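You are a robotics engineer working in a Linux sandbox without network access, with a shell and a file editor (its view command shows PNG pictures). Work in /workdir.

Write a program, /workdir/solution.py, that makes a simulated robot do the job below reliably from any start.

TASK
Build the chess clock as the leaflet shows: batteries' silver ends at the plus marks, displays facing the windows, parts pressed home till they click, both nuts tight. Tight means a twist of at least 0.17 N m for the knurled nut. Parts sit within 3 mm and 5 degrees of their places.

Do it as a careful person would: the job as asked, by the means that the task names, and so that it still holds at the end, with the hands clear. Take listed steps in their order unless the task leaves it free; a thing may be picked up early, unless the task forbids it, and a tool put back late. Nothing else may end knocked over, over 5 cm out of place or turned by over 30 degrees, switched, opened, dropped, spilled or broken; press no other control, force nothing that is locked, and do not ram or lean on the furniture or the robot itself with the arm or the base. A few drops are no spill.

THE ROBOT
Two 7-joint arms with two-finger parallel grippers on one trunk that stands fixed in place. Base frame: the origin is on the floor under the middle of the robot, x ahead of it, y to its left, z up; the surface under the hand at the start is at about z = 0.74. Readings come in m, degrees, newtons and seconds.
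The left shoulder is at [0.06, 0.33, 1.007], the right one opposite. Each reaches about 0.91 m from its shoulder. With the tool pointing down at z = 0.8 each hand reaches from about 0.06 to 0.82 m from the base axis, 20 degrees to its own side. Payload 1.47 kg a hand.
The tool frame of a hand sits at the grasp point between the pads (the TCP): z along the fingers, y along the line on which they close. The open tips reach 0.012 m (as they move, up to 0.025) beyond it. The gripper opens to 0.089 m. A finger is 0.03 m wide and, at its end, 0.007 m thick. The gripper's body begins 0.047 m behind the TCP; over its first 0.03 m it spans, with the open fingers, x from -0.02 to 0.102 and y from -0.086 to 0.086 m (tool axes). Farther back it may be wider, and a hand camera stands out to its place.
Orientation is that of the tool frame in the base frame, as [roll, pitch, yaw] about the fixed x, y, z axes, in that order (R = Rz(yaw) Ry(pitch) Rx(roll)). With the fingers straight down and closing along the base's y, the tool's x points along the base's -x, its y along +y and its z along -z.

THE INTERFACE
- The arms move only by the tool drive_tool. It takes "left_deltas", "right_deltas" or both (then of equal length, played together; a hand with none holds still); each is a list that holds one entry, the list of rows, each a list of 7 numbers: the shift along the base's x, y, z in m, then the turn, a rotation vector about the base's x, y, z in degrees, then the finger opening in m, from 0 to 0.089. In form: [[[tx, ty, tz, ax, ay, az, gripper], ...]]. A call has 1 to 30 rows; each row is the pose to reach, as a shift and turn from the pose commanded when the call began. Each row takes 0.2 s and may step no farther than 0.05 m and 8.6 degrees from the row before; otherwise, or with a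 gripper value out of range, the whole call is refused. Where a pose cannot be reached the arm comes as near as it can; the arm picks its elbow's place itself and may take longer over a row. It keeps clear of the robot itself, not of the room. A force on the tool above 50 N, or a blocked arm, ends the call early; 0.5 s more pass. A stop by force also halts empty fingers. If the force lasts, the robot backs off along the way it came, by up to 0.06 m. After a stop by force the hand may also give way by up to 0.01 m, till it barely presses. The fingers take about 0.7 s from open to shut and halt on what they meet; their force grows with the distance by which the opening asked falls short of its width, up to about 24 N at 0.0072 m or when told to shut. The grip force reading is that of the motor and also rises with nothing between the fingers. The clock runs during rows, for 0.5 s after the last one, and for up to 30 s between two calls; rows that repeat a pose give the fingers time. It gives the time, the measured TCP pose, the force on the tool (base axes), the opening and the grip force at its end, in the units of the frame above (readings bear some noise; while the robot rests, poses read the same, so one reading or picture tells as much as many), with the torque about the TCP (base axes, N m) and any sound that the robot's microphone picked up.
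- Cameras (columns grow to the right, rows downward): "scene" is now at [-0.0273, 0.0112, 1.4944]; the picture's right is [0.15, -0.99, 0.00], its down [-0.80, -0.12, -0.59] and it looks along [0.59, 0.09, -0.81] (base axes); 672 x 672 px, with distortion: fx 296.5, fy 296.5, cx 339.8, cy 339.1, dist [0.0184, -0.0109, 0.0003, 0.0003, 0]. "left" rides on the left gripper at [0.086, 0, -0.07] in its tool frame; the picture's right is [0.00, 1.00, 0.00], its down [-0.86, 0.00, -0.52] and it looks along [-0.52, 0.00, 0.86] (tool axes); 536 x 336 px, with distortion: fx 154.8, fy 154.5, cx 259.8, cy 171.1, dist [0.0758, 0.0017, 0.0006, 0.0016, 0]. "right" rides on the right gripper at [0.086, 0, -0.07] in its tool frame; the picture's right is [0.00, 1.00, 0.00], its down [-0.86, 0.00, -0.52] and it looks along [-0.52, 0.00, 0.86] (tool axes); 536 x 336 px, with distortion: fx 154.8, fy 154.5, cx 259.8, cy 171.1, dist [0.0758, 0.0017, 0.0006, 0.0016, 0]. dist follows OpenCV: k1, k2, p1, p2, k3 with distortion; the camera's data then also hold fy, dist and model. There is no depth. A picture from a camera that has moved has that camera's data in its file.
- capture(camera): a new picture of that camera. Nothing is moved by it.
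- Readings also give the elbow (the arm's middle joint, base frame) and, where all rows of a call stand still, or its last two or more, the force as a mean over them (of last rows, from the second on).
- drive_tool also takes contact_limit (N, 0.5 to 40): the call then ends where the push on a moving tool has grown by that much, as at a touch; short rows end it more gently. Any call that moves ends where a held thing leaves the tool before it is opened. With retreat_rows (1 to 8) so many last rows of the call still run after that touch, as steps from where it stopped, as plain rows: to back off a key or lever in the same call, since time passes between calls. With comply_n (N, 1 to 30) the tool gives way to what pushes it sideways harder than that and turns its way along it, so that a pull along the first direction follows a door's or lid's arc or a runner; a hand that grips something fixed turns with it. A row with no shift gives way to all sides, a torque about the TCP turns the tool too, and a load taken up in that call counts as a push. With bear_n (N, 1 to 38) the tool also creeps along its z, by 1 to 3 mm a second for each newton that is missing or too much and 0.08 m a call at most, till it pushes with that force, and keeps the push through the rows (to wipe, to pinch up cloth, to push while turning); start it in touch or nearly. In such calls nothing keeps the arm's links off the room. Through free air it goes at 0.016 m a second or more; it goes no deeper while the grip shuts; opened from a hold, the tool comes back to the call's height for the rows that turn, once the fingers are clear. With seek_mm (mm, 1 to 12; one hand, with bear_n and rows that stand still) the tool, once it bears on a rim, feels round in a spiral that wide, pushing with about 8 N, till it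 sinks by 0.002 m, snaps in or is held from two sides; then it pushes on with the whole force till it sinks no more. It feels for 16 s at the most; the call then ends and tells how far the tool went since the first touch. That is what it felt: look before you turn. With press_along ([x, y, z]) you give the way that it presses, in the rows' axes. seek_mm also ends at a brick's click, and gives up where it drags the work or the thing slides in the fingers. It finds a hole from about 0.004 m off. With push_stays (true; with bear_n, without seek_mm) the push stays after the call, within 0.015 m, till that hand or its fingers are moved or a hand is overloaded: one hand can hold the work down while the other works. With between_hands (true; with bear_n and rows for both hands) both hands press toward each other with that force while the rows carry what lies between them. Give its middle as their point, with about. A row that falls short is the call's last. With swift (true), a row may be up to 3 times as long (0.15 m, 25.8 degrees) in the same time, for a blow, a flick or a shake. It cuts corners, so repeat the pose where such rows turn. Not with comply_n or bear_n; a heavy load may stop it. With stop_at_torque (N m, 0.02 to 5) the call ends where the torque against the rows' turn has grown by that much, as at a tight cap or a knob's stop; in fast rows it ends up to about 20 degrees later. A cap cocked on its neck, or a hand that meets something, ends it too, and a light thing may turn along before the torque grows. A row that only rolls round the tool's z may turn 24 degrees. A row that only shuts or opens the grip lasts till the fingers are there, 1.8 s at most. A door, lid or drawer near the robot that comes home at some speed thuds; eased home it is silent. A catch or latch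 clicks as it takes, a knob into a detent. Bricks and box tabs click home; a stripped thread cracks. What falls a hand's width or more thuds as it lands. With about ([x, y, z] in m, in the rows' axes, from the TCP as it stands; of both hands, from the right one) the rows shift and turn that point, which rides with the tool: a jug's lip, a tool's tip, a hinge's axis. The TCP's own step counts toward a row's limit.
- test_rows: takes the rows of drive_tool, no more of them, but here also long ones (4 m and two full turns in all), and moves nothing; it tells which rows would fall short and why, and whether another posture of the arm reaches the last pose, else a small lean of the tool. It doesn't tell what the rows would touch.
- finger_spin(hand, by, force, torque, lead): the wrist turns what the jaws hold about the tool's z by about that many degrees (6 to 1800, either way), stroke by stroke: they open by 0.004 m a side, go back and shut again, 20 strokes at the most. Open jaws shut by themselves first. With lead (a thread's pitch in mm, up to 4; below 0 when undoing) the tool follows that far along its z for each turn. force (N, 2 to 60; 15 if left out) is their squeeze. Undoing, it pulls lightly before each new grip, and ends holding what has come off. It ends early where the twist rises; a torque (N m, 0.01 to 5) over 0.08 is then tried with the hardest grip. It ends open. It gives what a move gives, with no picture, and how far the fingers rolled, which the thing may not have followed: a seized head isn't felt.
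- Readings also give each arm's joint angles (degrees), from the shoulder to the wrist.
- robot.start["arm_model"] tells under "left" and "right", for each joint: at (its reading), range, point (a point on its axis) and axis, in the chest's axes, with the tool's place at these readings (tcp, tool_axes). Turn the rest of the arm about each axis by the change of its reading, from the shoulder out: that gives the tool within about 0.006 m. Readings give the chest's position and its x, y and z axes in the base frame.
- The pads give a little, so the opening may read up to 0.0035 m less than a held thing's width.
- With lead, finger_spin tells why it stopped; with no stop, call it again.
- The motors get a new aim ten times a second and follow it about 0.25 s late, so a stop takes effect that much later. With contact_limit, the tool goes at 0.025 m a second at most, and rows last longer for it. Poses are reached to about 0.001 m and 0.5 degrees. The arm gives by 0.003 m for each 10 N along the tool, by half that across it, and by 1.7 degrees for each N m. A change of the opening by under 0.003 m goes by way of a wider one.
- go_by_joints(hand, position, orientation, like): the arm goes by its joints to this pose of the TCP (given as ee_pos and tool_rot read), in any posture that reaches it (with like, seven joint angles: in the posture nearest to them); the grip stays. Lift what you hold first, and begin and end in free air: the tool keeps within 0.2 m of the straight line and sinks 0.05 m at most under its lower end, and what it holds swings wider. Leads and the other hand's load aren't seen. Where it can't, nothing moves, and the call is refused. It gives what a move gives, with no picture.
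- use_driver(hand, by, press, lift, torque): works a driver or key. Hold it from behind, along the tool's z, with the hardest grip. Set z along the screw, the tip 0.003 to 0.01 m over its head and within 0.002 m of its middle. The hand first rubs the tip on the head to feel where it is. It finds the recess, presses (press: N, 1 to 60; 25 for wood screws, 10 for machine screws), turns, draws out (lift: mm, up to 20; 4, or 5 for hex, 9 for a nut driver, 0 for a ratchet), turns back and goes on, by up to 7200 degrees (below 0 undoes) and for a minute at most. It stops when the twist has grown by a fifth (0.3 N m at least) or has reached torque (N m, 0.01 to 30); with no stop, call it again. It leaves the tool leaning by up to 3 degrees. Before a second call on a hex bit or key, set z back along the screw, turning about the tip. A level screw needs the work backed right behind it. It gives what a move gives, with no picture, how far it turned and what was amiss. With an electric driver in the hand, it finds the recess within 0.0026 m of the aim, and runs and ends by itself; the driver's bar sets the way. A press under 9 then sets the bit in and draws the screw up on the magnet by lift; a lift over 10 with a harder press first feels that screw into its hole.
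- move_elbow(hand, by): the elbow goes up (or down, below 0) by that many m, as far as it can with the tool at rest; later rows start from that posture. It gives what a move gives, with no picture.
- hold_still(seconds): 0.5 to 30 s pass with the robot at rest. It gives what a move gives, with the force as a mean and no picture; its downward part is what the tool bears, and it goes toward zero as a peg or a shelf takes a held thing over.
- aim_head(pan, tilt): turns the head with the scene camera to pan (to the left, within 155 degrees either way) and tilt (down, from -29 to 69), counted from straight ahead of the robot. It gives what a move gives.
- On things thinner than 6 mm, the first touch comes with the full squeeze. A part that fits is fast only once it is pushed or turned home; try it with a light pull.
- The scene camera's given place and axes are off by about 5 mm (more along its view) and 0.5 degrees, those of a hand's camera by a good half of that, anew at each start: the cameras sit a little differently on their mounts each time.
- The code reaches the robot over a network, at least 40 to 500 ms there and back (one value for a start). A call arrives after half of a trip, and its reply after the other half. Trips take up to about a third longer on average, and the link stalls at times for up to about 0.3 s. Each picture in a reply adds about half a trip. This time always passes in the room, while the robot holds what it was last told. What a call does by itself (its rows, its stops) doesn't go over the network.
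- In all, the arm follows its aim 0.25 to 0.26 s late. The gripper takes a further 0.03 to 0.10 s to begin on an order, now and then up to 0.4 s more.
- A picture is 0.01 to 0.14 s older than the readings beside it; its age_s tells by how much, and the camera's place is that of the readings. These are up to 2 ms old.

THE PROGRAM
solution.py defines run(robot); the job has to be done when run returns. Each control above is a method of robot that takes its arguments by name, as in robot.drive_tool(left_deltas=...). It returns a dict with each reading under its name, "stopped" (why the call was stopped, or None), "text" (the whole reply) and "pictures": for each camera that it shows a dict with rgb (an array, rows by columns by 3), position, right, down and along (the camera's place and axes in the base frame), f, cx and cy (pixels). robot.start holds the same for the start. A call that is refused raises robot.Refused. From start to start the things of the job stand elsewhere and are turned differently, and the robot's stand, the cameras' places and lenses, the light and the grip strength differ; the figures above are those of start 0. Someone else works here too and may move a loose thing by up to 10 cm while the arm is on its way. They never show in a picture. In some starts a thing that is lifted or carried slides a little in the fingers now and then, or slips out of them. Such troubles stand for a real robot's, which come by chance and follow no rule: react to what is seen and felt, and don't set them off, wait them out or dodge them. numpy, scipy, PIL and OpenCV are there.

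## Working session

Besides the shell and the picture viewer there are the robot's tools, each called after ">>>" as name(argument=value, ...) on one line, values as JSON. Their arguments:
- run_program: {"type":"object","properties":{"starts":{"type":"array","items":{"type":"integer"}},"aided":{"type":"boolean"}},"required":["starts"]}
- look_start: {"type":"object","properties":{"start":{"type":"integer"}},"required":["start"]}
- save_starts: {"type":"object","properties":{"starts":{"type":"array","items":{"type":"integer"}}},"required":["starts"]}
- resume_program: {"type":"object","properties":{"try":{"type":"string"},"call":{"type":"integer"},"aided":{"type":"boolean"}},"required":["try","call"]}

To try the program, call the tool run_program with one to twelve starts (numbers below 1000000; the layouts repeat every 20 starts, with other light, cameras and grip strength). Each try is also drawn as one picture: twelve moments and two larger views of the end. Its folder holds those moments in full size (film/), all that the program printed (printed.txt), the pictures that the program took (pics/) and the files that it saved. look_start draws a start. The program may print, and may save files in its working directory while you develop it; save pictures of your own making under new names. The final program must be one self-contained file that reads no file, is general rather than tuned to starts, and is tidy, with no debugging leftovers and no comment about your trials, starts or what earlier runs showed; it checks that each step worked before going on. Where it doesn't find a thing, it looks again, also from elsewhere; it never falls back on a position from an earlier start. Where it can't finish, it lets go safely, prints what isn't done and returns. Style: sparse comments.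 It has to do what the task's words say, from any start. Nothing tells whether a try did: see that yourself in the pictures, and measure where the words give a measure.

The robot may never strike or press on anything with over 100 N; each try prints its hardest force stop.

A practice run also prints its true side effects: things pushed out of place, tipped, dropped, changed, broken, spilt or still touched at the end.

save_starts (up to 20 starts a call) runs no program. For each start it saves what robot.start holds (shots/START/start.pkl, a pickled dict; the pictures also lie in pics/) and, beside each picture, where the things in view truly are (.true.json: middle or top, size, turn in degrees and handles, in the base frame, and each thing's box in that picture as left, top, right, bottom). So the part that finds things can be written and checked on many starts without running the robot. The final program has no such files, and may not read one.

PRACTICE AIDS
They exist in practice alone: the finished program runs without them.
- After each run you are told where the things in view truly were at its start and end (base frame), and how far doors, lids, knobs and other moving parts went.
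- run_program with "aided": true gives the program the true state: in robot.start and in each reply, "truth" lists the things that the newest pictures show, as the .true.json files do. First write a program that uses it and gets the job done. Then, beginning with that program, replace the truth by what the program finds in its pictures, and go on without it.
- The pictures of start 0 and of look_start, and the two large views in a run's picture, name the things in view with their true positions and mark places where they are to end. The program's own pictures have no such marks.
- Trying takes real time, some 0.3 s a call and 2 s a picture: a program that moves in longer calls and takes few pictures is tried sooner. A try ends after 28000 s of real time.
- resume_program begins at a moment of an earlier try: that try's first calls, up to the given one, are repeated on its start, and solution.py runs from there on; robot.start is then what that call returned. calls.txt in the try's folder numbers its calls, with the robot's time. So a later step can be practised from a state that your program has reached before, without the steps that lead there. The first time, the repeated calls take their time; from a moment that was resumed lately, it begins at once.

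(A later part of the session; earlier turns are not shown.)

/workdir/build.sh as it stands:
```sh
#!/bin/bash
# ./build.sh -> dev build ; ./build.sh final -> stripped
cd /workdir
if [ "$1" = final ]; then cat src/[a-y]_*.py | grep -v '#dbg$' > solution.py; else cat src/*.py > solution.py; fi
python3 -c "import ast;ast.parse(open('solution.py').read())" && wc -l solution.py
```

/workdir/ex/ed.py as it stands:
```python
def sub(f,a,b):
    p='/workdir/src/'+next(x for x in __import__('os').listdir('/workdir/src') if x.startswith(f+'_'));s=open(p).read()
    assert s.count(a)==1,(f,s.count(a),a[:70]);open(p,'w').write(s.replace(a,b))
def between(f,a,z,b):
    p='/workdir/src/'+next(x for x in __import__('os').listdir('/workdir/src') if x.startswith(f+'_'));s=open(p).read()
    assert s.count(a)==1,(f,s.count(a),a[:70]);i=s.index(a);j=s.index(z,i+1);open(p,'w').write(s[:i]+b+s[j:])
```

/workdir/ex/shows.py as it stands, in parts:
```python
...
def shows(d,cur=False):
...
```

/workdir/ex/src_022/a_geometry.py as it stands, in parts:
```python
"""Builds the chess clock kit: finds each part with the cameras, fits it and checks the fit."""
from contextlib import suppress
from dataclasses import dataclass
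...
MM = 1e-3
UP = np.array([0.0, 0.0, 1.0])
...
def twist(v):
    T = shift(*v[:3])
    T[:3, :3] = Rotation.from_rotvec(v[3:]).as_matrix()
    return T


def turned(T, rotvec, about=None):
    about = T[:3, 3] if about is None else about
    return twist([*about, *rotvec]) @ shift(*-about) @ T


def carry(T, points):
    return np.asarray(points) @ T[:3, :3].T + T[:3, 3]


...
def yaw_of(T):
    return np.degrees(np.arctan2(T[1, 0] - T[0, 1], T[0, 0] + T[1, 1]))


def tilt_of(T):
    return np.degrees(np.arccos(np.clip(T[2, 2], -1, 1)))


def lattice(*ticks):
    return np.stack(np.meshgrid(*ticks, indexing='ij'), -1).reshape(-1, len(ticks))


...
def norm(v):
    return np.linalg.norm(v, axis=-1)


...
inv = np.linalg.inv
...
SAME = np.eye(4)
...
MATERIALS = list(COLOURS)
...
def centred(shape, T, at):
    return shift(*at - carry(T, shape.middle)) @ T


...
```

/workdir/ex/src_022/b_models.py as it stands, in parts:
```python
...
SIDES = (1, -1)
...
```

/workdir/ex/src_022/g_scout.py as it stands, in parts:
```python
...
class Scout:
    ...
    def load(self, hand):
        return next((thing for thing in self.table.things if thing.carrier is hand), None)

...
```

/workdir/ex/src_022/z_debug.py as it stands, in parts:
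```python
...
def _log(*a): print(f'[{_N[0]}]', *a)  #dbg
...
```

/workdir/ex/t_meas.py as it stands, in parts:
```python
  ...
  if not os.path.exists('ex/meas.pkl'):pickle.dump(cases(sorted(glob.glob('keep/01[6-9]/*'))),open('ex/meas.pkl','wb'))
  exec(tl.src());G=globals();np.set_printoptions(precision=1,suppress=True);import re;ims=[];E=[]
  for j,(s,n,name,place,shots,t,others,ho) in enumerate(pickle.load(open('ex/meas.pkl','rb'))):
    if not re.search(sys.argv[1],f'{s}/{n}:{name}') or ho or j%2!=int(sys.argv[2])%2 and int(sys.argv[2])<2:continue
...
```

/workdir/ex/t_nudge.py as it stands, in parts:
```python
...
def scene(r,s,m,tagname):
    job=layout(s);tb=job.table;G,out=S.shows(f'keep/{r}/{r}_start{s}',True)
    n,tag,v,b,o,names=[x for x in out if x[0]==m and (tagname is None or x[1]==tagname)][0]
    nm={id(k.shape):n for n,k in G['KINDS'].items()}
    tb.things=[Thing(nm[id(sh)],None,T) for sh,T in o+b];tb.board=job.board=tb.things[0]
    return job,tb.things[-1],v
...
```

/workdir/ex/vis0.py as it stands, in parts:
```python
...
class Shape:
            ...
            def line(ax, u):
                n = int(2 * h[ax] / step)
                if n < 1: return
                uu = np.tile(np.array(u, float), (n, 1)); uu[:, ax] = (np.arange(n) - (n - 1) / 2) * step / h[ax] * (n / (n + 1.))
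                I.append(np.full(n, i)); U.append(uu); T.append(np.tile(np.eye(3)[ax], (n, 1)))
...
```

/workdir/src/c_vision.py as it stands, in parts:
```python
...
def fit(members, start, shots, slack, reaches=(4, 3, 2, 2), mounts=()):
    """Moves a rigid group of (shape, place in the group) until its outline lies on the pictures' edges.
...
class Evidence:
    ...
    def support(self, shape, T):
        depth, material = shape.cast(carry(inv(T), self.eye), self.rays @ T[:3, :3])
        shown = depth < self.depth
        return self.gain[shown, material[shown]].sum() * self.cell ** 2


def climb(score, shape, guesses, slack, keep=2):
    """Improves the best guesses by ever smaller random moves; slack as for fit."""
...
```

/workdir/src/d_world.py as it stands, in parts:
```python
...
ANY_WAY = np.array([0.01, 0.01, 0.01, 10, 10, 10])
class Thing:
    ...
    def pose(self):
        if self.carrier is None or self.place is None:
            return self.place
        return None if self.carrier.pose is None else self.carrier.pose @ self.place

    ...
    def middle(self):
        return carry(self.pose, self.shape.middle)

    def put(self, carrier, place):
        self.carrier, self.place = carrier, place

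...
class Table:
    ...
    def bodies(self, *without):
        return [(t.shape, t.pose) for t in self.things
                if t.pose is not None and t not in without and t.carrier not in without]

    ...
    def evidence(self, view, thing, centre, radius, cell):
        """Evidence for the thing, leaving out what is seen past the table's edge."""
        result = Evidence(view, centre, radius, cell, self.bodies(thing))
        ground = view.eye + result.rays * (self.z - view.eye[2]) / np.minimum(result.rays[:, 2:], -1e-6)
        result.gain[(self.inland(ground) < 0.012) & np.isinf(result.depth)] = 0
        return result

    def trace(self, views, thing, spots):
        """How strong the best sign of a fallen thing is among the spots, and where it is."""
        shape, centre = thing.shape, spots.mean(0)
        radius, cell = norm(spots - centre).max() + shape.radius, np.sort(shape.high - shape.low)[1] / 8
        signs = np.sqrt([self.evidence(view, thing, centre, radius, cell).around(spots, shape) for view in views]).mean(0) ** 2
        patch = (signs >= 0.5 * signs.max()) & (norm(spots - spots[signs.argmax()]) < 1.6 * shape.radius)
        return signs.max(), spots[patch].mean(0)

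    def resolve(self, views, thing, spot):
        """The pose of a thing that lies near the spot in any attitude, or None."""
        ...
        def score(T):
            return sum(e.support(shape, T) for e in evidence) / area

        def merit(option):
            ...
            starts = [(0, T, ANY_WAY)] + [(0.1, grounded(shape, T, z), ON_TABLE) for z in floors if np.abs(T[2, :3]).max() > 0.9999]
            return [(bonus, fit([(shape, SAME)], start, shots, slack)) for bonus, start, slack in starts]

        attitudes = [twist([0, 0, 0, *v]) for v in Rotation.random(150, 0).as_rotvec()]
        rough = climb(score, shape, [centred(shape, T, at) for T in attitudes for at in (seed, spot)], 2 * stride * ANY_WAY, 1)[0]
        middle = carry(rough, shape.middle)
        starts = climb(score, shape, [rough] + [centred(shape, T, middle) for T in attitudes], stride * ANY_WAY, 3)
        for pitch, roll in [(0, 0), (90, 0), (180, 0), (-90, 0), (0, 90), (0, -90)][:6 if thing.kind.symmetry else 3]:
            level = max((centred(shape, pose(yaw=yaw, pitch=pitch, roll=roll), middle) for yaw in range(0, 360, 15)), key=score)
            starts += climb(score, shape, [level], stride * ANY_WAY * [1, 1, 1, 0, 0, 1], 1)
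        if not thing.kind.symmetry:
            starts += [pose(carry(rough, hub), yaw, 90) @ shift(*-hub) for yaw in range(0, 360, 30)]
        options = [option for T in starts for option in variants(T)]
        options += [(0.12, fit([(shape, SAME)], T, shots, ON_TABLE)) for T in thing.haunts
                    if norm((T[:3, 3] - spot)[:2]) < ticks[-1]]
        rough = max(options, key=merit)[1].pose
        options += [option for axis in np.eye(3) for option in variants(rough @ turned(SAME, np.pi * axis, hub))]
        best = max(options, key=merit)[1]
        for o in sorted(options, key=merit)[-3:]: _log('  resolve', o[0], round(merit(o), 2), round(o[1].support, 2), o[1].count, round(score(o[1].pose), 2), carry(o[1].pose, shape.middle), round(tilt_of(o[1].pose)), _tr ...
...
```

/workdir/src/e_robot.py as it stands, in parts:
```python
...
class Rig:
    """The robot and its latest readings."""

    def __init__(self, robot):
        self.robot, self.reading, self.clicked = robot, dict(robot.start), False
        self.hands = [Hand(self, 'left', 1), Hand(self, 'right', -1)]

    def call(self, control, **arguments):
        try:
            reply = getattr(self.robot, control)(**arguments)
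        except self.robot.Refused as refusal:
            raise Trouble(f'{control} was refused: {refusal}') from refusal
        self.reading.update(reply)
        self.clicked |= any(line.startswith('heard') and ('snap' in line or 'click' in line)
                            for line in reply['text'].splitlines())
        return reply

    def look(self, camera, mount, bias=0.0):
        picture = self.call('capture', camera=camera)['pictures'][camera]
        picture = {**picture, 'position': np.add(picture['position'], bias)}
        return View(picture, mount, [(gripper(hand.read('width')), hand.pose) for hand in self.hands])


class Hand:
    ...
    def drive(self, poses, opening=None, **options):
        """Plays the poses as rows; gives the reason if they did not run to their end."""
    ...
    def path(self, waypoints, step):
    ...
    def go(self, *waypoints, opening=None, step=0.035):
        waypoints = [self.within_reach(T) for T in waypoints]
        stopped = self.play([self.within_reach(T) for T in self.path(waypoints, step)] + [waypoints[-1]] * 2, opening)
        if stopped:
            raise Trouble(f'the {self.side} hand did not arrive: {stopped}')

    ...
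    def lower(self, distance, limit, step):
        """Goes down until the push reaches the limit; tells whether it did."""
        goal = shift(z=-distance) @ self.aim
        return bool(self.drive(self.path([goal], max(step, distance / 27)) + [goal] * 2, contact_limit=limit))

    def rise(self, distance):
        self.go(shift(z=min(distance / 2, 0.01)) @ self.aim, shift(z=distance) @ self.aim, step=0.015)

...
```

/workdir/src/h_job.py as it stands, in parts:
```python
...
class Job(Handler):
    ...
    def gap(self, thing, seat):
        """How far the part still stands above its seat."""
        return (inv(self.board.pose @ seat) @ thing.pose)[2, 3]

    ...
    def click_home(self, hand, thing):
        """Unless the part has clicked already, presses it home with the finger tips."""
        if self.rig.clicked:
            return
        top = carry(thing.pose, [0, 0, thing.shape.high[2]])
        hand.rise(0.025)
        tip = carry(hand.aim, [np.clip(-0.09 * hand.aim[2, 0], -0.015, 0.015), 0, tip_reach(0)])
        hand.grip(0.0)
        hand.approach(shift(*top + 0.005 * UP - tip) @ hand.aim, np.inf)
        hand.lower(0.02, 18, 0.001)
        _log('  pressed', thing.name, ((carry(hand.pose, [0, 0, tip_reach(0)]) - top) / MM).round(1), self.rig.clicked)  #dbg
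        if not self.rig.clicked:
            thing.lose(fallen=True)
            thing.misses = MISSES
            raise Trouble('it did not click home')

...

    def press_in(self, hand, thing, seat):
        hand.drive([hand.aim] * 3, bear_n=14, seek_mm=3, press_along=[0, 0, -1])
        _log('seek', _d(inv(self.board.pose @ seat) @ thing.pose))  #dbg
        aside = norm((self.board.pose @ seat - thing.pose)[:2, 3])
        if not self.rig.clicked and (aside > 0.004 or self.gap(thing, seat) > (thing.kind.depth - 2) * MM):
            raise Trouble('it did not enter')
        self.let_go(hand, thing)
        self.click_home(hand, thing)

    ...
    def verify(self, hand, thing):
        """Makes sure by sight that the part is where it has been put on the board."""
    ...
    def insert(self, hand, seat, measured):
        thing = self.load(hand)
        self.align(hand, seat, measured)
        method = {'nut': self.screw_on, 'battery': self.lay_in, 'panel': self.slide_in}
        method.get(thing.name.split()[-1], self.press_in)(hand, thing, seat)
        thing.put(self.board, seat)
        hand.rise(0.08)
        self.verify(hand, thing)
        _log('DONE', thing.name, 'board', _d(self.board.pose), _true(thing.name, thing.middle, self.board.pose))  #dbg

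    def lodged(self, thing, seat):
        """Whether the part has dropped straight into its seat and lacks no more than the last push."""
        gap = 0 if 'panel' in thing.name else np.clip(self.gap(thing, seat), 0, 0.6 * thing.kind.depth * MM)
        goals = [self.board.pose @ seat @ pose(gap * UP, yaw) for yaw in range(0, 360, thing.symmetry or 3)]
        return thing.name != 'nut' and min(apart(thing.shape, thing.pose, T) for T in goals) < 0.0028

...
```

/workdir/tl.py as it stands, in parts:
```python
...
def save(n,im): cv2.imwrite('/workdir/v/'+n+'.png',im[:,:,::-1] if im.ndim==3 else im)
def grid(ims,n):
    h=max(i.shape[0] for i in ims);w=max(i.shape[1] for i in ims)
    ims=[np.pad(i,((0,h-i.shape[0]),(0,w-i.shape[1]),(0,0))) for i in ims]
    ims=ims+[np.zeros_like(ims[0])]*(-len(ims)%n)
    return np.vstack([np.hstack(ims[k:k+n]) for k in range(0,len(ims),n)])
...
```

View /workdir/v/a.png

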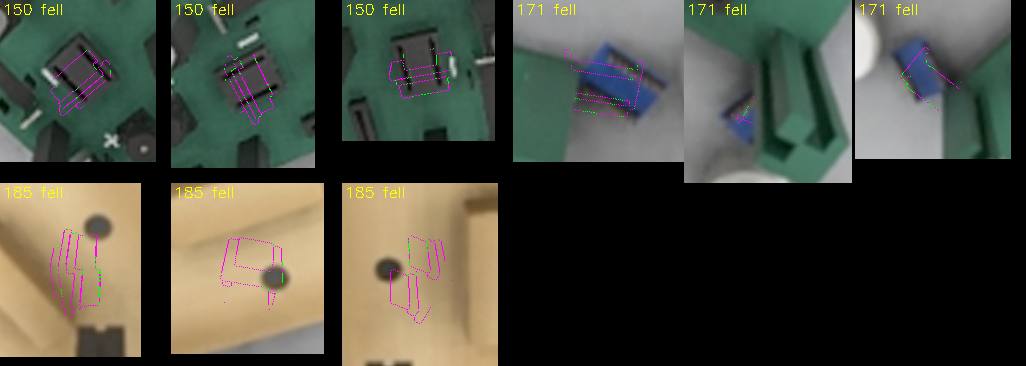

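```bash
cd /workdir; export OMP_NUM_THREADS=1; cat ex/shows.py | head -40; cat ex/lay.py; ls ex/
```

```text
"""python3 ex/shows.py RUNDIR tagregex from to [cols] [size]: overlays saved by _show"""
import sys,re,pickle;sys.path[:0]=['/workdir']
import tl,cv2,numpy as np
def shows(d,cur=False):
    G={'__name__':'__main__'};exec(tl.src() if cur else open(d+'/solution.py').read(),G);rec=tl.record(d);f=open(d+'/shows.pkl','rb');out=[]
    B=lambda l:[(G['KINDS'][n].shape,T) for n,T in l]
    try:
        while True:
            n,vn,tag,given,mount,rob,b,o=pickle.load(f)
            v=G['View'](list(rec[vn][2]['pictures'].values())[0],mount,[(G['gripper'](w),T) for w,T in rob]);v.given=given
            out.append((n,tag,v,B(b),B(o),[x[0] for x in b]))
    except EOFError:pass
    return G,out
if __name__=='__main__':
    a=sys.argv;ims=[];S=int(a[6]) if len(a)>6 else 380
    for d in a[1].split(','):
      G,out=shows(d)
      for n,tag,v,b,o,names in out:
        if re.search(a[2],tag+':'+names[0]) and int(a[3])<=n<=int(a[4]):
            sz=max(tl.overlay(G,v,b,o,k=1).shape[:2]);im=tl.overlay(G,v,b,o,k=max(2,min(8,S//sz)))
            if max(im.shape)>S:im=cv2.resize(im,None,fx=S/max(im.shape),fy=S/max(im.shape),interpolation=cv2.INTER_AREA)
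            im=im.copy();cv2.putText(im,f'{n} {tag}',(2,14),0,.5,(255,255,0),1);ims.append(im)
    tl.save('a',tl.grid(ims,int(a[5]) if len(a)>5 else 4))
"""offline layouts from truth"""
import sys,io,contextlib,json,glob,pickle,os;sys.path[:0]=['/workdir','/workdir/ex']
import numpy as np,tl
exec(tl.src());np.set_printoptions(precision=2,suppress=True,linewidth=200)
class R: pass
def layout(s):
    r=R();r.start=tl.start(s);job=Job(r);tb=job.table
    v=View(r.start['pictures']['scene'],np.zeros(6),[(gripper(h.read('width')),h.pose) for h in job.hands])
    tr=[]
    for f in glob.glob(f'/workdir/shots/{s}/pics/*.true.json'):
        d=json.load(open(f))
        for t in d.get('things',d):
            if not any(t['centre']==u['centre'] for u in tr):tr.append(t)
    def P(t,z=None):return pose([*t['centre'][:2],t['foot_top_z'][0] if z is None else z],t['yaw'])
    def by(n):return [t for t in tr if n in t['name']]
    def th(n):return [t for t in tb.things if t.name==n]
    w,l=by('window')[0],by('long panel')[0];T=P(w,.74)
    if (inv(T)@P(l))[1,3]<0:T=T@pose(yaw=180)
    th('rack')[0].place=T
    d=by('display');th('stand')[0].place=pose([*np.mean([x['centre'][:2] for x in d],0),.74],d[0]['yaw']) if len(d)==2 else None
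    for n,m in [('top panel','top panel'),('timer','timer'),('buzzer','buzzer'),('battery','battery'),('nut','nut')]:
        for a,b in zip(th(n),by(m)):a.place=P(b)
    for a,b in zip(th('white button')+th('black button'),by('large')):a.place=P(b)
    for a,b in zip(th('red button')+th('yellow button'),by('small')):a.place=P(b)
    with contextlib.redirect_stdout(io.StringIO()):
        tb.search(v,[.55,0],.66,[tb.board],close=False)
        if tb.board.place is None:return None
        x,y=tb.board.pose[:2,3];tb.board.place=pose([.485+round((x-.485)/.05)*.05,round(y/.05)*.05,.74])
        d=f'/workdir/keep/009/009_start{s}'
        if os.path.exists(d):v=tl.views(globals(),tl.record(d),'scene',np.zeros(6))[0]
        tb.chart(v)
    job.view=v
    return job
if __name__=='__main__':
    import time
    for s in map(int,sys.argv[1:]):
        job=layout(s)
        if job is None:print(s,'no board');continue
        tb=job.table;out=[];t0=time.time()
        for name,at,yaw in STEPS:
            t=next(t for t in tb.things if t.name==name and t.carrier is not tb.board);seat=pose(np.array(at)*MM,yaw)
            if t.pose is not None:
                for seat in [seat]+[seat@pose(yaw=180)]*(name=='battery'):
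                    pl=Planner(tb,t);seats=job.seats(t,seat);g=pl.best(job.hands,t.pose,seats,**dict(leans=(0,)) if name=='nut' else {})
                    if g.hand is None:out.append(f'{name[:5]}:inf');continue
                    pc=pl.placing(g.hand,g.held,g.width,seats)[0];ask=np.degrees(np.arcsin(abs(g.tool[2,1])))
                    if g.cost>(5.5 if name=='battery' else 6.5) or ask>1:out.append(f'{name[:5]}:{g.cost:.0f}(p{pc:.0f} l{tilt_of(g.held@DOWN):.0f} a{ask:.0f})')
            t.put(tb.board,seat)
        print(s,tb.board.pose[:2,3],f'{time.time()-t0:.0f}s',' '.join(out),flush=True)
ba0.py
ba1.pkl
ba1.py
ba1_a.pkl
ba1_b.pkl
base.py
bat.pkl
buz.pkl
coarse0.pkl
coarse1.pkl
dims.py
drift.py
ed.py
fallen1.pkl
fallen5.pkl
fell.pkl
fell.py
jj.py
join
lay.py
meas.pkl
mk.py
plug.pkl
pv.py
reach.py
replay.py
res0.py
scenes.pkl
seeks.py
seeks2.py
shows.py
slides.py
src_014
src_016
src_017
src_018
src_022
t_buz.py
t_buz2.py
t_buz3.py
t_buz4.py
t_buz5.py
t_buz6.py
t_byaw.py
t_cal.py
t_cal2.py
t_chart.py
t_coarse.py
t_coarse2.py
t_coarse3.py
t_col.py
t_dims.py
t_ev.py
t_fell.py
t_fing.py
t_flip.py
t_meas.py
t_nudge.py
t_orient.py
t_orient2.py
t_orient3.py
t_orient4.py
t_plan.py
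t_plug.py
t_plug2.py
t_plus.py
t_res.py
t_res2.py
t_resc.py
t_scene.py
t_snap.py
t_surv.py
t_tint.py
t_v.py
t_white.py
tab.py
tint.pkl
top.py
tq.py
two
vis0.py
x_drop.py
x_settle.py
```

```bash
cd /workdir; export OMP_NUM_THREADS=1; cat ex/t_fell.py ex/fell.py; cat > ex/t_r3.py <<'E'
import sys,time;sys.path[:0]=['/workdir','/workdir/ex']
from t_nudge import *
job,th,v=scene('023',6,171,'fell');tb=job.table
G,out=S.shows('keep/023/023_start6',True);views=[x[2] for x in out if x[0]==171 and x[1]=='fell']
th.place=None
spot=np.array([0.5773,-0.0333,0.7481]);shape=th.shape
ticks = np.linspace(-1, 1, 31) * (0.04 + shape.radius)
sg,seed=tb.trace(views, th, lattice(spot[0] + ticks, spot[1] + ticks, tb.z + np.arange(0.004, 0.09, 0.004)))
np.set_printoptions(precision=4)
print(sg,seed)
ev=[tb.evidence(w, th, seed, 1.6 * shape.radius + 0.012, shape.radius / 13) for w in views]
area = np.prod(np.sort(shape.high - shape.low)[1:]) * len(views)
for yaw in (-19,19):
  for roll in (180,160,200):
    T=centred(shape,pose(yaw=yaw,roll=roll),np.array([.576,-.039,.746]))
    r=fit([(shape,SAME)],T,[(w,SAME,tb.bodies(th)) for w in views],ANY_WAY)
    print(yaw,roll,[round(e.support(shape,T)/area,2) for e in ev],r.support,r.count)
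print(tb.resolve(views,th,spot))
E
python3 ex/t_r3.py
```

```text
"""resolve on recorded surveys: t_fell.py regex half"""
import sys,io,contextlib,pickle,os,time,re;sys.path[:0]=['/workdir','/workdir/ex']
import glob,numpy as np,tl,cv2
def cases(dirs):
  out=[]
  for d in dirs:
    if 'resolve' not in open(d+'/log.txt').read():continue
    rec=tl.record(d);f=open(d+'/shows.pkl','rb');S=[]
    try:
        while 1:S.append(pickle.load(f))
    except EOFError:pass
    o=dict(rec[0][2]);scenes=[]
    for n,a,o1 in rec[1:]:
        o.update(o1)
        if 'scene' in o['pictures']:scenes.append((o['pictures']['scene'],[(o[h+'_width'],o[h+'_ee_pos'],o[h+'_tool_rot']) for h in('left','right')]))
    for n in sorted({s[0] for s in S if s[2]=='fell'}):
        g=[s for s in S if s[0]==n and s[2]=='fell'];name,T=g[0][6][0]
        nm={'white button':'large','black button':'large','red button':'small','yellow button':'small'}.get(name,name)
        tr=[t for s in g for t in rec[s[1]][2].get('truth',[]) if nm in t['name'] and 'centre' in t]
        t=min(tr,key=lambda t:np.linalg.norm(t['centre']-T[:3,3])) if tr else None
        out.append((d[5:8]+'_'+d.split('start')[1],n,name,T,[(list(rec[x[1]][2]['pictures'].values())[0],x[3],x[4],x[5]) for x in g],t,g[0][7],scenes[1]))
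  return out
def setup(G,c):
    s,n,name,T,shots,t,others,(sp,sr)=c;views=[]
    for p,given,mount,rob in shots:
        v=G['View'](p,mount,[(G['gripper'](w),R) for w,R in rob]);v.given=given;views.append(v)
    tb=G['Table']();ob=[(G['KINDS'][k].shape,P) for k,P in others];tb.bodies=lambda *a:ob;tb.board.place=others[0][1];tb.z=others[0][1][2,3]
    tb.chart(G['View'](sp,np.zeros(6),[(G['gripper'](w),G['pose'](p,*r[::-1])) for w,p,r in sr]))
    th=G['Thing'](name);th.haunts=[tb.board.pose@G['pose'](np.array(at)*1e-3,yaw) for k,at,yaw in G['STEPS'] if k==name]
    k=int(np.argmin([np.linalg.norm(R[:3,3]-views[0].eye) for w,R in shots[0][3]]))
    spot=np.mean([G['carry'](x[3][k][1],[.025,0,0]) for x in shots],0);spot[2]=.76
    return tb,th,views,spot,ob
if __name__=='__main__':
  if not os.path.exists('ex/fell.pkl'):pickle.dump(cases(sorted(glob.glob('keep/01[6-9]/*')+glob.glob('keep/02*/*'))),open('ex/fell.pkl','wb'))
  exec(tl.src());G=globals();np.set_printoptions(precision=0,suppress=True);ims=[];ok=0
  for j,c in enumerate([c for c in pickle.load(open('ex/fell.pkl','rb')) if re.search(sys.argv[1],f'{c[0]}/{c[1]}:{c[2]}')]):
    s,n,name,T0,shots,t=c[:6]
    if j%2!=int(sys.argv[2])%2 and int(sys.argv[2])<2:continue
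    tb,th,views,spot,ob=setup(G,c);o=io.StringIO();t0=time.time();got=[];_show=lambda v,b,*a:got.append(b[0][1])
    with contextlib.redirect_stdout(o):T=tb.resolve(views,th,spot)
    far=t is None or norm((t['centre']-spot)[:2])>.06+th.shape.radius;P=th.most_upright(got[-1])
    e=norm(t['centre']-carry(P,th.shape.middle))/MM if t else 999
    dt=0 if name=='battery' or not t else abs(tilt_of(P)-t['tilt']) if name not in WALLS else abs(tilt_of(P)-min(t['tilt'],180-t['tilt']))
    good=(T is None and far) or (T is not None and e<2.5 and dt<10);ok+=good
    if not good or len(sys.argv)>3:
        print(s,n,name,'ok'*int(good),'none' if T is None else 'FOUND','far'*int(far),f'e{e:.1f} tilt',round(tilt_of(P)),t and t['tilt'],t and t['centre'][2],*o.getvalue().splitlines()[-1].split()[2:7],f'{time.time()-t0:.0f}s')
        ims+=[cv2.putText(cv2.resize(tl.overlay(G,v,[(th.shape,P)],ob,k=3,pad=25),(170,130)),f'{s[4:]}/{n}',(2,12),0,.4,(255,255,0)) for v in (views*2)[:3]]
  print(ok,'ok')
  tl.save('m'+sys.argv[2],tl.grid(ims or [np.zeros((2,170,3),np.uint8)],9))
import sys,re,ast,pickle;sys.path[:0]=['/workdir','/workdir/ex']
import numpy as np,tl,cv2
from shows import shows
def cases(ss=(1,5,16,13)):
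  for s in ss:
    d=f'keep/014/014_start{s}';G,out=shows(d,True);rec=tl.record(d)
    F=[(int(m[1]),m[2],ast.literal_eval(m[3])) for m in (re.match(r'\[(\d+)\] FELL (.*?) (\{.*\}) from',l) for l in open(d+'/log.txt')) if m]
    for n,name,t in F:
        v=[o for o in out if o[1]=='fell' and n<o[0]<n+13 and o[5][0]==name]
        if len(v)<2 or name=='yellow button':continue
        tr=[min([x for x in rec[o[0]][2]['truth'] if x['name']==t['name']] or [t],key=lambda x:np.linalg.norm(np.subtract(x['centre'],t['centre']))) for o in v]
        yield G,s,n,name,tr[-1],[o[2] for o in v],v[0][4],np.linalg.norm(np.subtract(tr[0]['centre'],tr[-1]['centre']))
if __name__=='__main__':
  ims=[]
  for G,s,n,name,t,vs,o,mv in cases():
    if t['tilt']>5 and 'panel' not in name or name in('white button','buzzer') and s==16:
        v=vs[1];c=np.array(t['centre']);uv=v.pixels(c);r=int(G['KINDS'][name].shape.radius/np.linalg.norm(c-v.eye)*155*1.3)+2
        im=cv2.getRectSubPix(v.image.astype(np.uint8),(2*r,2*r),tuple(uv));im=cv2.resize(im,(160,160),interpolation=cv2.INTER_CUBIC);im=(255*(im/255)**.7).astype(np.uint8)
        cv2.putText(im,f"{name[:6]} {t['tilt']} mv{mv*1e3:.0f}",(2,12),0,.45,(255,255,0));ims.append(im)
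  tl.save('a',tl.grid(ims,7))
0.5073739447192741 [ 0.5768 -0.0357  0.7519]
-19 180 [np.float64(0.11), np.float64(0.01), np.float64(0.08)] 0.7821782178217822 404
-19 160 [np.float64(0.01), np.float64(0.02), np.float64(0.09)] 0.7958715596330275 436
-19 200 [np.float64(0.13), np.float64(-0.01), np.float64(0.02)] 0.7788697788697788 407
19 180 [np.float64(-0.01), np.float64(0.0), np.float64(0.0)] 0.23255813953488372 473
19 160 [np.float64(-0.06), np.float64(0.0), np.float64(0.05)] 0.25201612903225806 496
19 200 [np.float64(0.05), np.float64(-0.03), np.float64(-0.05)] 0.21868365180467092 471
[0]   resolve 0.1 1.94 0.22 627 0.04 [ 0.5726 -0.0387  0.752 ] 90 
[0]   resolve 0.1 1.94 0.22 627 0.04 [ 0.5726 -0.0387  0.752 ] 90 
[0]   resolve 0.1 1.95 0.23 647 0.03 [ 0.5724 -0.0389  0.752 ] 90 
None
```

```bash
cd /workdir; export OMP_NUM_THREADS=1; cat >> ex/t_r3.py <<'E'
T=fit([(shape,SAME)],centred(shape,pose(yaw=-19,roll=180),np.array([.576,-.039,.746])),[(w,SAME,tb.bodies(th)) for w in views],ANY_WAY).pose
score=lambda T:sum(e.support(shape,T) for e in ev)/area
print('true',score(T),tilt_of(T),carry(T,shape.middle))
stride=np.repeat([0.15 + 4 * shape.radius, 1.5], 3)
attitudes = [twist([0, 0, 0, *v]) for v in Rotation.random(150, 0).as_rotvec()]
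gs=[centred(shape, T, at) for T in attitudes for at in (seed, spot)]
print(np.sort([score(g) for g in gs])[::-1][:12])
for r in climb(score, shape,gs, 2 * stride * ANY_WAY, 3):print(score(r),tilt_of(r),carry(r,shape.middle))
ims=[]
for e in ev:
    for m in ('blue','black','brass'):
        g=e.gain[:,MATERIALS.index(m)].reshape(len(e.ticks),-1);ims.append(cv2.resize(np.repeat(np.clip(128+127*g,0,255).astype(np.uint8)[...,None],3,2),(110,110)))
tl.save('a',tl.grid(ims,9))
E
python3 ex/t_r3.py | tail -6
```

```text
None
true 0.2067305630353375 178.15785580228476 [ 0.5759 -0.0394  0.7462]
[0.1321 0.1035 0.0971 0.0889 0.0835 0.0819 0.0806 0.0784 0.0764 0.0762 0.0751 0.0746]
0.2464093181611385 27.59465554594615 [ 0.5817 -0.0346  0.7422]
0.24040441776614416 29.324149940499506 [ 0.5804 -0.0355  0.7424]
0.23374582574463357 39.23834538819918 [ 0.579  -0.0365  0.7427]
```

View /workdir/v/a.png

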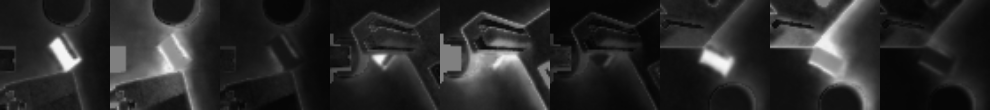

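```bash
cd /workdir; export OMP_NUM_THREADS=1; sed -i "s#glob.glob('keep/01\[6-9\]/\*')#glob.glob('keep/01[6-7]/*')#" ex/t_fell.py; rm ex/fell.pkl; python3 ex/t_fell.py zzz 0; python3 -c "
import pickle;print(len(pickle.load(open('ex/fell.pkl','rb'))))"; (timeout 560 python3 ex/t_fell.py '02[23]' 0 > /tmp/f0.txt & timeout 560 python3 ex/t_fell.py '02[23]' 1 > /tmp/f1.txt; wait); cat /tmp/f0.txt /tmp/f1.txt
```

```text
0 ok
253
Still running in the background as job /tmp/bash_jobs.1000/4fb4f2ac8c8c (pid 11136).
```

```bash
cd /workdir; cat /tmp/f0.txt /tmp/f1.txt; python3 - <<'E'
import pickle,collections,numpy as np
C=pickle.load(open('ex/fell.pkl','rb'))
print(collections.Counter(c[0][:3] for c in C))
seen=set();keep=[]
for c in C:
    t=c[5]
    if t is None: continue
    near=np.linalg.norm(np.array(t['centre'])[:2]-c[3][:2,3])<0.08
    k=(c[0],c[2],tuple(np.round(np.array(t['centre'])/0.004)),near)
    if k in seen: continue
    seen.add(k);keep.append((near,c))
print(len(keep),sum(k[0] for k in keep),collections.Counter(c[2] for n,c in keep if n))
pickle.dump([c for n,c in keep if n],open('ex/fell.pkl','wb'));pickle.dump(C,open('ex/fell_all.pkl','wb'))
E
```

```text
Counter({'016': 137, '017': 56, '022': 41, '023': 19})
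125 107 Counter({'battery': 27, 'buzzer': 22, 'white button': 10, 'nut': 9, 'display': 8, 'timer': 8, 'red button': 6, 'window panel': 4, 'short panel': 4, 'black button': 3, 'yellow button': 3, 'top panel': 2, 'long panel': 1})
```

```bash
cd /workdir; for s in 0 3 6 9 12 15; do echo == $s; awk '/INJECT/{p=1} p&&/DONE buzzer/{p=0} p' keep/023/023_start$s/log.txt | grep -E "heard|contact_limit': 2|seek" | sed "s/the [a-z]* tool went since the first touch/went/; s/  */ /g" | cut -c1-170; done; ./sl 023 9 132 150 150
```

```text
== 0
 [129] drive_ r {'contact_limit': 2} F[-1.2, -0.3, 0.3] w0.0152 stopped in row 7 (right hand): the force on the tool changed by as much as was asked; the commanded pose n
 [144] drive_ r {'bear_n': 14, 'seek_mm': 3} F[1.4, 0.5, 1.5] w0.0152 went: [0.0, -0.0019, -0.005] | heard: snap | stopped in row 3 (right hand): it sank and bears again,
[144] seek -0.58 -0.87 0.11 0.13 -0.39 -0.28
== 3
 [162] drive_ l {'contact_limit': 2} F[1.2, -0.3, 0.0] w0.0147 
 [177] drive_ l {'bear_n': 14, 'seek_mm': 3} F[-0.4, 0.0, -1.1] w0.0147 went: [0.0, 0.0003, -0.0007] | heard: snap | stopped in row 3 (left hand): it sank and bears again
[177] seek 0.39 -0.16 0.39 0.10 -0.08 1.54
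== 6
 [101] drive_ l {'contact_limit': 2} F[1.1, 0.7, -0.6] w0.0148 stopped in row 8 (left hand): the force on the tool changed by as much as was asked; the commanded pose now
 [116] drive_ l {'bear_n': 14, 'seek_mm': 3} F[0.6, -1.0, 0.3] w0.0148 went: [-0.0003, 0.0001, -0.0006] | heard: snap | stopped in row 3 (left hand): it sank and bears ag
[116] seek 0.53 -0.22 0.35 -0.43 -0.10 -6.80
== 9
 [133] drive_ l {'contact_limit': 2} F[1.1, -0.6, 0.7] w0.0148 stopped in row 9 (left hand): the force on the tool changed by as much as was asked; the commanded pose now
 [141] drive_ l {'stop_at_torque': 0.06} F[0.3, 0.3, 1.0] w0.0148 heard: snap | stopped in row 9 (left hand): the torque grew by the amount asked; the commanded pose is n
 [148] drive_ l {'bear_n': 14, 'seek_mm': 3} F[7.8, 0.5, 1.8] w0.0148 went: [-0.0027, 0.0029, -0.0017]
[148] seek 3.80 1.72 -0.92 -0.87 -0.75 -10.29
 [150] drive_ l {} F[-0.4, -0.5, 0.2] w0.0188 heard: pop
== 12
 [139] drive_ r {'contact_limit': 2} F[-0.9, -1.3, -0.7] w0.0148 
 [154] drive_ r {'bear_n': 14, 'seek_mm': 3} F[-0.4, -0.5, -0.2] w0.0148 went: [0.0001, -0.0004, -0.0008] | heard: snap | stopped in row 3 (right hand): it sank and bears
[154] seek -0.12 -0.11 0.36 -0.10 0.21 -3.50
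== 15
 [126] drive_ r {'contact_limit': 2} F[-0.8, -0.6, 0.1] w0.0148 stopped in row 9 (right hand): the force on the tool changed by as much as was asked; the commanded pose n
 [141] drive_ r {'bear_n': 14, 'seek_mm': 3} F[0.2, -0.2, 0.2] w0.0148 went: [0.0, -0.0003, -0.0007] | heard: snap | stopped in row 3 (right hand): it sank and bears agai
[141] seek 0.08 0.52 0.68 -0.20 0.02 2.42
 [133] l {cl: 2} F[1.1, -0.6, 0.7] w0.0148 r9: CONTACT
[133] FEEL low True 1.7
 [135] l {'stop_at_torque': 0.03} F[-0.3, -1.1, 0.0] w0.0148 r17: the torque grew by the amount asked; the commanded pose is now the measured one
[136] FEEL 0.03 1 16.5 r17: the torque grew by the amount asked; the commanded pose is now the measured one [-0.01, 0.02, -0.05] board -0.0 [-76.0]
 [138] l {'stop_at_torque': 0.03} F[1.0, -0.8, 0.4] w0.0148 r12: the torque grew by the amount asked; the commanded pose is now the measured one
[139] FEEL 0.03 -1 -11.3 r12: the torque grew by the amount asked; the commanded pose is now the measured one [-0.04, -0.03, 0.03] board -0.1 [-104.0]
[140] FEEL mid 2.6
 [141] l {'stop_at_torque': 0.06} F[0.3, 0.3, 1.0] w0.0148 heard: snap | r9: the torque grew by the amount asked; the commanded pose is now the measur
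[142] FEEL 0.06 1 7.4 r9: the torque grew by the amount asked; the commanded pose is now the measured one [-0.02, 0.02, -0.1] board 0.3 [-86.0]
 [144] l {'stop_at_torque': 0.06} F[-0.2, 0.1, -1.2] w0.0148 r23: the torque grew by the amount asked; the commanded pose is now the measured one
[145] FEEL 0.06 -1 -20.5 r23: the torque grew by the amount asked; the commanded pose is now the measured one [0.0, 0.02, 0.03] board -5.3 [-94.0]
[146] FEEL mid -6.6
 [148] l seek F[7.8, 0.5, 1.8] w0.0148 went: [-0.0027, 0.0029, -0.0017]
[148] seek 3.80 1.72 -0.92 -0.87 -0.75 -10.29
 [150] l {} F[-0.4, -0.5, 0.2] w0.0188 heard: pop
```

```bash
cd /workdir; cat keep/01[0-9]/*/log.txt keep/02*/*/log.txt | grep -o "heard: [a-z, ]*" | sort | uniq -c | sort -rn | head; grep -B3 "heard: [a-z, ]*pop" keep/01[3-9]/*/log.txt keep/02*/*/log.txt | sed 's/keep\/...\///; s/  */ /g' | cut -c1-170 | head -30
```

```text
    298 heard: snap 
     55 heard: snap
     35 heard: thud
     23 heard: thud 
      3 heard: pop
      1 heard: thud, thud
      1 heard: pop 
016_start11/log.txt-[284] between True 0.68 165 0.55 0.30 -0.00 0.00 -0.00 0.11
016_start11/log.txt-[285] gripped white button 0.0299 [0.2526 0.2318 0.4592] [-1.3, 1.2, -0.4]
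016_start11/log.txt-[287] hold white button 0.31 127 [ 0.2 -0.1 0.1] [-0. 0.01 0. ] true-est [-0.4 0.3 0.6]
016_start11/log.txt: [288] drive_ r {} F[-0.9, 0.5, -0.3] w0.0299 heard: pop
--
016_start16/log.txt-[546] onward True 0.0 False
016_start16/log.txt- [547] drive_ l {} F[-0.5, 1.1, -4.2] w0.03 stops so far: 5, the hardest at 50 N
016_start16/log.txt-[548] track board 0.41 263 0.30 2.44 -0.00 0.00 0.00 0.19
016_start16/log.txt: [549] drive_ l {} F[-0.9, -0.8, 0.1] w0.03 heard: pop | stops so far: 5, the hardest at 50 N
--
017_start6/log.txt-[126] seek 0.30 -2.06 2.02 1.01 0.07 -1.54
017_start6/log.txt- [127] drive_ r {'contact_limit': 20} F[-7.9, -4.5, 15.8] w0.0148 heard: snap
017_start6/log.txt-[127] push 0.47 -1.77 1.09 1.50 -0.04 -1.51
017_start6/log.txt: [128] drive_ r {} F[1.9, 2.1, 1.6] w0.0184 heard: pop
--
023_start9/log.txt-[146] FEEL mid -6.6
023_start9/log.txt- [148] drive_ l {'bear_n': 14, 'seek_mm': 3} F[7.8, 0.5, 1.8] w0.0148 the left tool went since the first touch: [-0.0027, 0.0029, -0.0017]
023_start9/log.txt-[148] seek 3.80 1.72 -0.92 -0.87 -0.75 -10.29
023_start9/log.txt: [150] drive_ l {} F[-0.4, -0.5, 0.2] w0.0188 heard: pop
```

```bash
cd /workdir; export OMP_NUM_THREADS=1; python3 - <<'E'
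import sys;sys.path.insert(0,'/workdir/ex')
from ed import *
between('e',"        self.clicked |= any(","        return reply\n",'''        heard = ' '.join(line for line in reply['text'].splitlines() if line.startswith('heard'))
        for sound in re.findall('snap|click|pop', heard):
            self.clicked = sound != 'pop'
''')
sub('e','"""The robot and its latest readings."""','"""The robot, its latest readings, and whether the part in work was heard to click home."""')
sub('a','from contextlib import suppress','import re\nfrom contextlib import suppress')
sub('h','''        if self.rig.clicked:
            return
        top = carry(thing.pose, [0, 0, thing.shape.high[2]])
        hand.rise(0.025)
''','''        hand.rise(0.025)
        if self.rig.clicked:
            return
        top = carry(thing.pose, [0, 0, thing.shape.high[2]])
''')
sub('h','''    def press_in(self, hand, thing, seat):
        hand.drive([hand.aim] * 3, bear_n=14, seek_mm=3, press_along=[0, 0, -1])
''','''    def square_up(self, hand, buzzer, seat):
        """Dips the plug halfway into its socket, feels its play there and turns it to the middle of that."""
        hand.lower(self.gap(buzzer, seat) - 0.0033, 2, 0.001)
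        if self.gap(buzzer, seat) > 0.0045:
            return
        start, ends = hand.aim, []
        for side in SIDES:
            turns = [turned(start, np.radians(side * yaw) * UP, buzzer.middle) for yaw in range(1, 29)]
            if self.rig.clicked:
                return
            hand.drive(turns, stop_at_torque=0.03)
            ends.append(yaw_of(hand.pose @ inv(start)))
            hand.go(start)
        _log('  FEEL', np.round(ends, 1), round(self.gap(buzzer, seat) / MM, 1))  #dbg
        if 20 < ends[0] - ends[1] < 36 and not self.rig.clicked:
            hand.go(turned(start, np.radians(np.mean(ends)) * UP, buzzer.middle))

    def press_in(self, hand, thing, seat):
        if thing.name == 'buzzer':
            self.square_up(hand, thing, seat)
        if not self.rig.clicked:
            hand.drive([hand.aim] * 3, bear_n=14, seek_mm=3, press_along=[0, 0, -1])
''')
sub('h','''        thing.put(self.board, seat)
        hand.rise(0.08)
        self.verify(hand, thing)
''','''        thing.put(self.board, seat)
        hand.rise(thing.middle[2] + thing.shape.high[2] / 2 + 0.095 - hand.aim[2, 3])
        self.verify(hand, thing)
''') if 0 else None
sub('h',"return thing.name != 'nut' and min(","return thing.name not in ('nut', 'buzzer') and min(")
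sub('d','''            return sum(e.support(shape, T) for e in evidence) / area
''','''            sunk = self.z - T[2, 3] - (shape.points @ T[2, :3]).min()
            return sum(e.support(shape, T) for e in evidence) / area - 0.3 * max(0, sunk / shape.radius - 0.1)
''')
sub('d','''            level = max((centred(shape, pose(yaw=yaw, pitch=pitch, roll=roll), middle) for yaw in range(0, 360, 15)), key=score)
            starts += climb(score, shape, [level], stride * ANY_WAY * [1, 1, 1, 0, 0, 1], 1)
''','''            level = [pose(yaw=yaw, pitch=pitch, roll=roll) for yaw in range(0, 360, 15)]
            level = [max((centred(shape, T, at) for T in level), key=score) for at in (middle, seed)]
            starts += climb(score, shape, level, stride * ANY_WAY * [1, 1, 1, 0, 0, 1], 1)
''')
E
grep -n "hand.rise(0.08)" src/h_job.py; python3 ex/t_r3.py | tail -10
```

```text
53:        hand.rise(0.08)
381:        hand.rise(0.08)
402:        hand.rise(0.08)
422:            grasp.hand.rise(0.08)
[0]   resolve 0.1 2.49 0.81 434 0.21 [ 0.5759 -0.0395  0.7466] 180 
[[ 0.9464 -0.3229  0.      0.5759]
 [-0.3229 -0.9464 -0.     -0.0395]
 [ 0.      0.     -1.      0.7532]
 [ 0.      0.      0.      1.    ]]
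true 0.2067305630353375 178.15785580228476 [ 0.5759 -0.0394  0.7462]
[0.1321 0.1035 0.0971 0.0889 0.0835 0.0819 0.0806 0.0784 0.0764 0.0762 0.0751 0.0746]
0.2464093181611385 27.59465554594615 [ 0.5817 -0.0346  0.7422]
0.24040441776614416 29.324149940499506 [ 0.5804 -0.0355  0.7424]
0.23374582574463357 39.23834538819918 [ 0.579  -0.0365  0.7427]
```

```bash
cd /workdir; export OMP_NUM_THREADS=1; ./build.sh; cp -r src ex/src_024; (nohup python3 -u ex/t_fell.py . 0 > /tmp/f0.txt 2>&1 &) ; (nohup python3 -u ex/t_fell.py . 1 > /tmp/f1.txt 2>&1 &); sleep 5
```

```text
1970 solution.py
```

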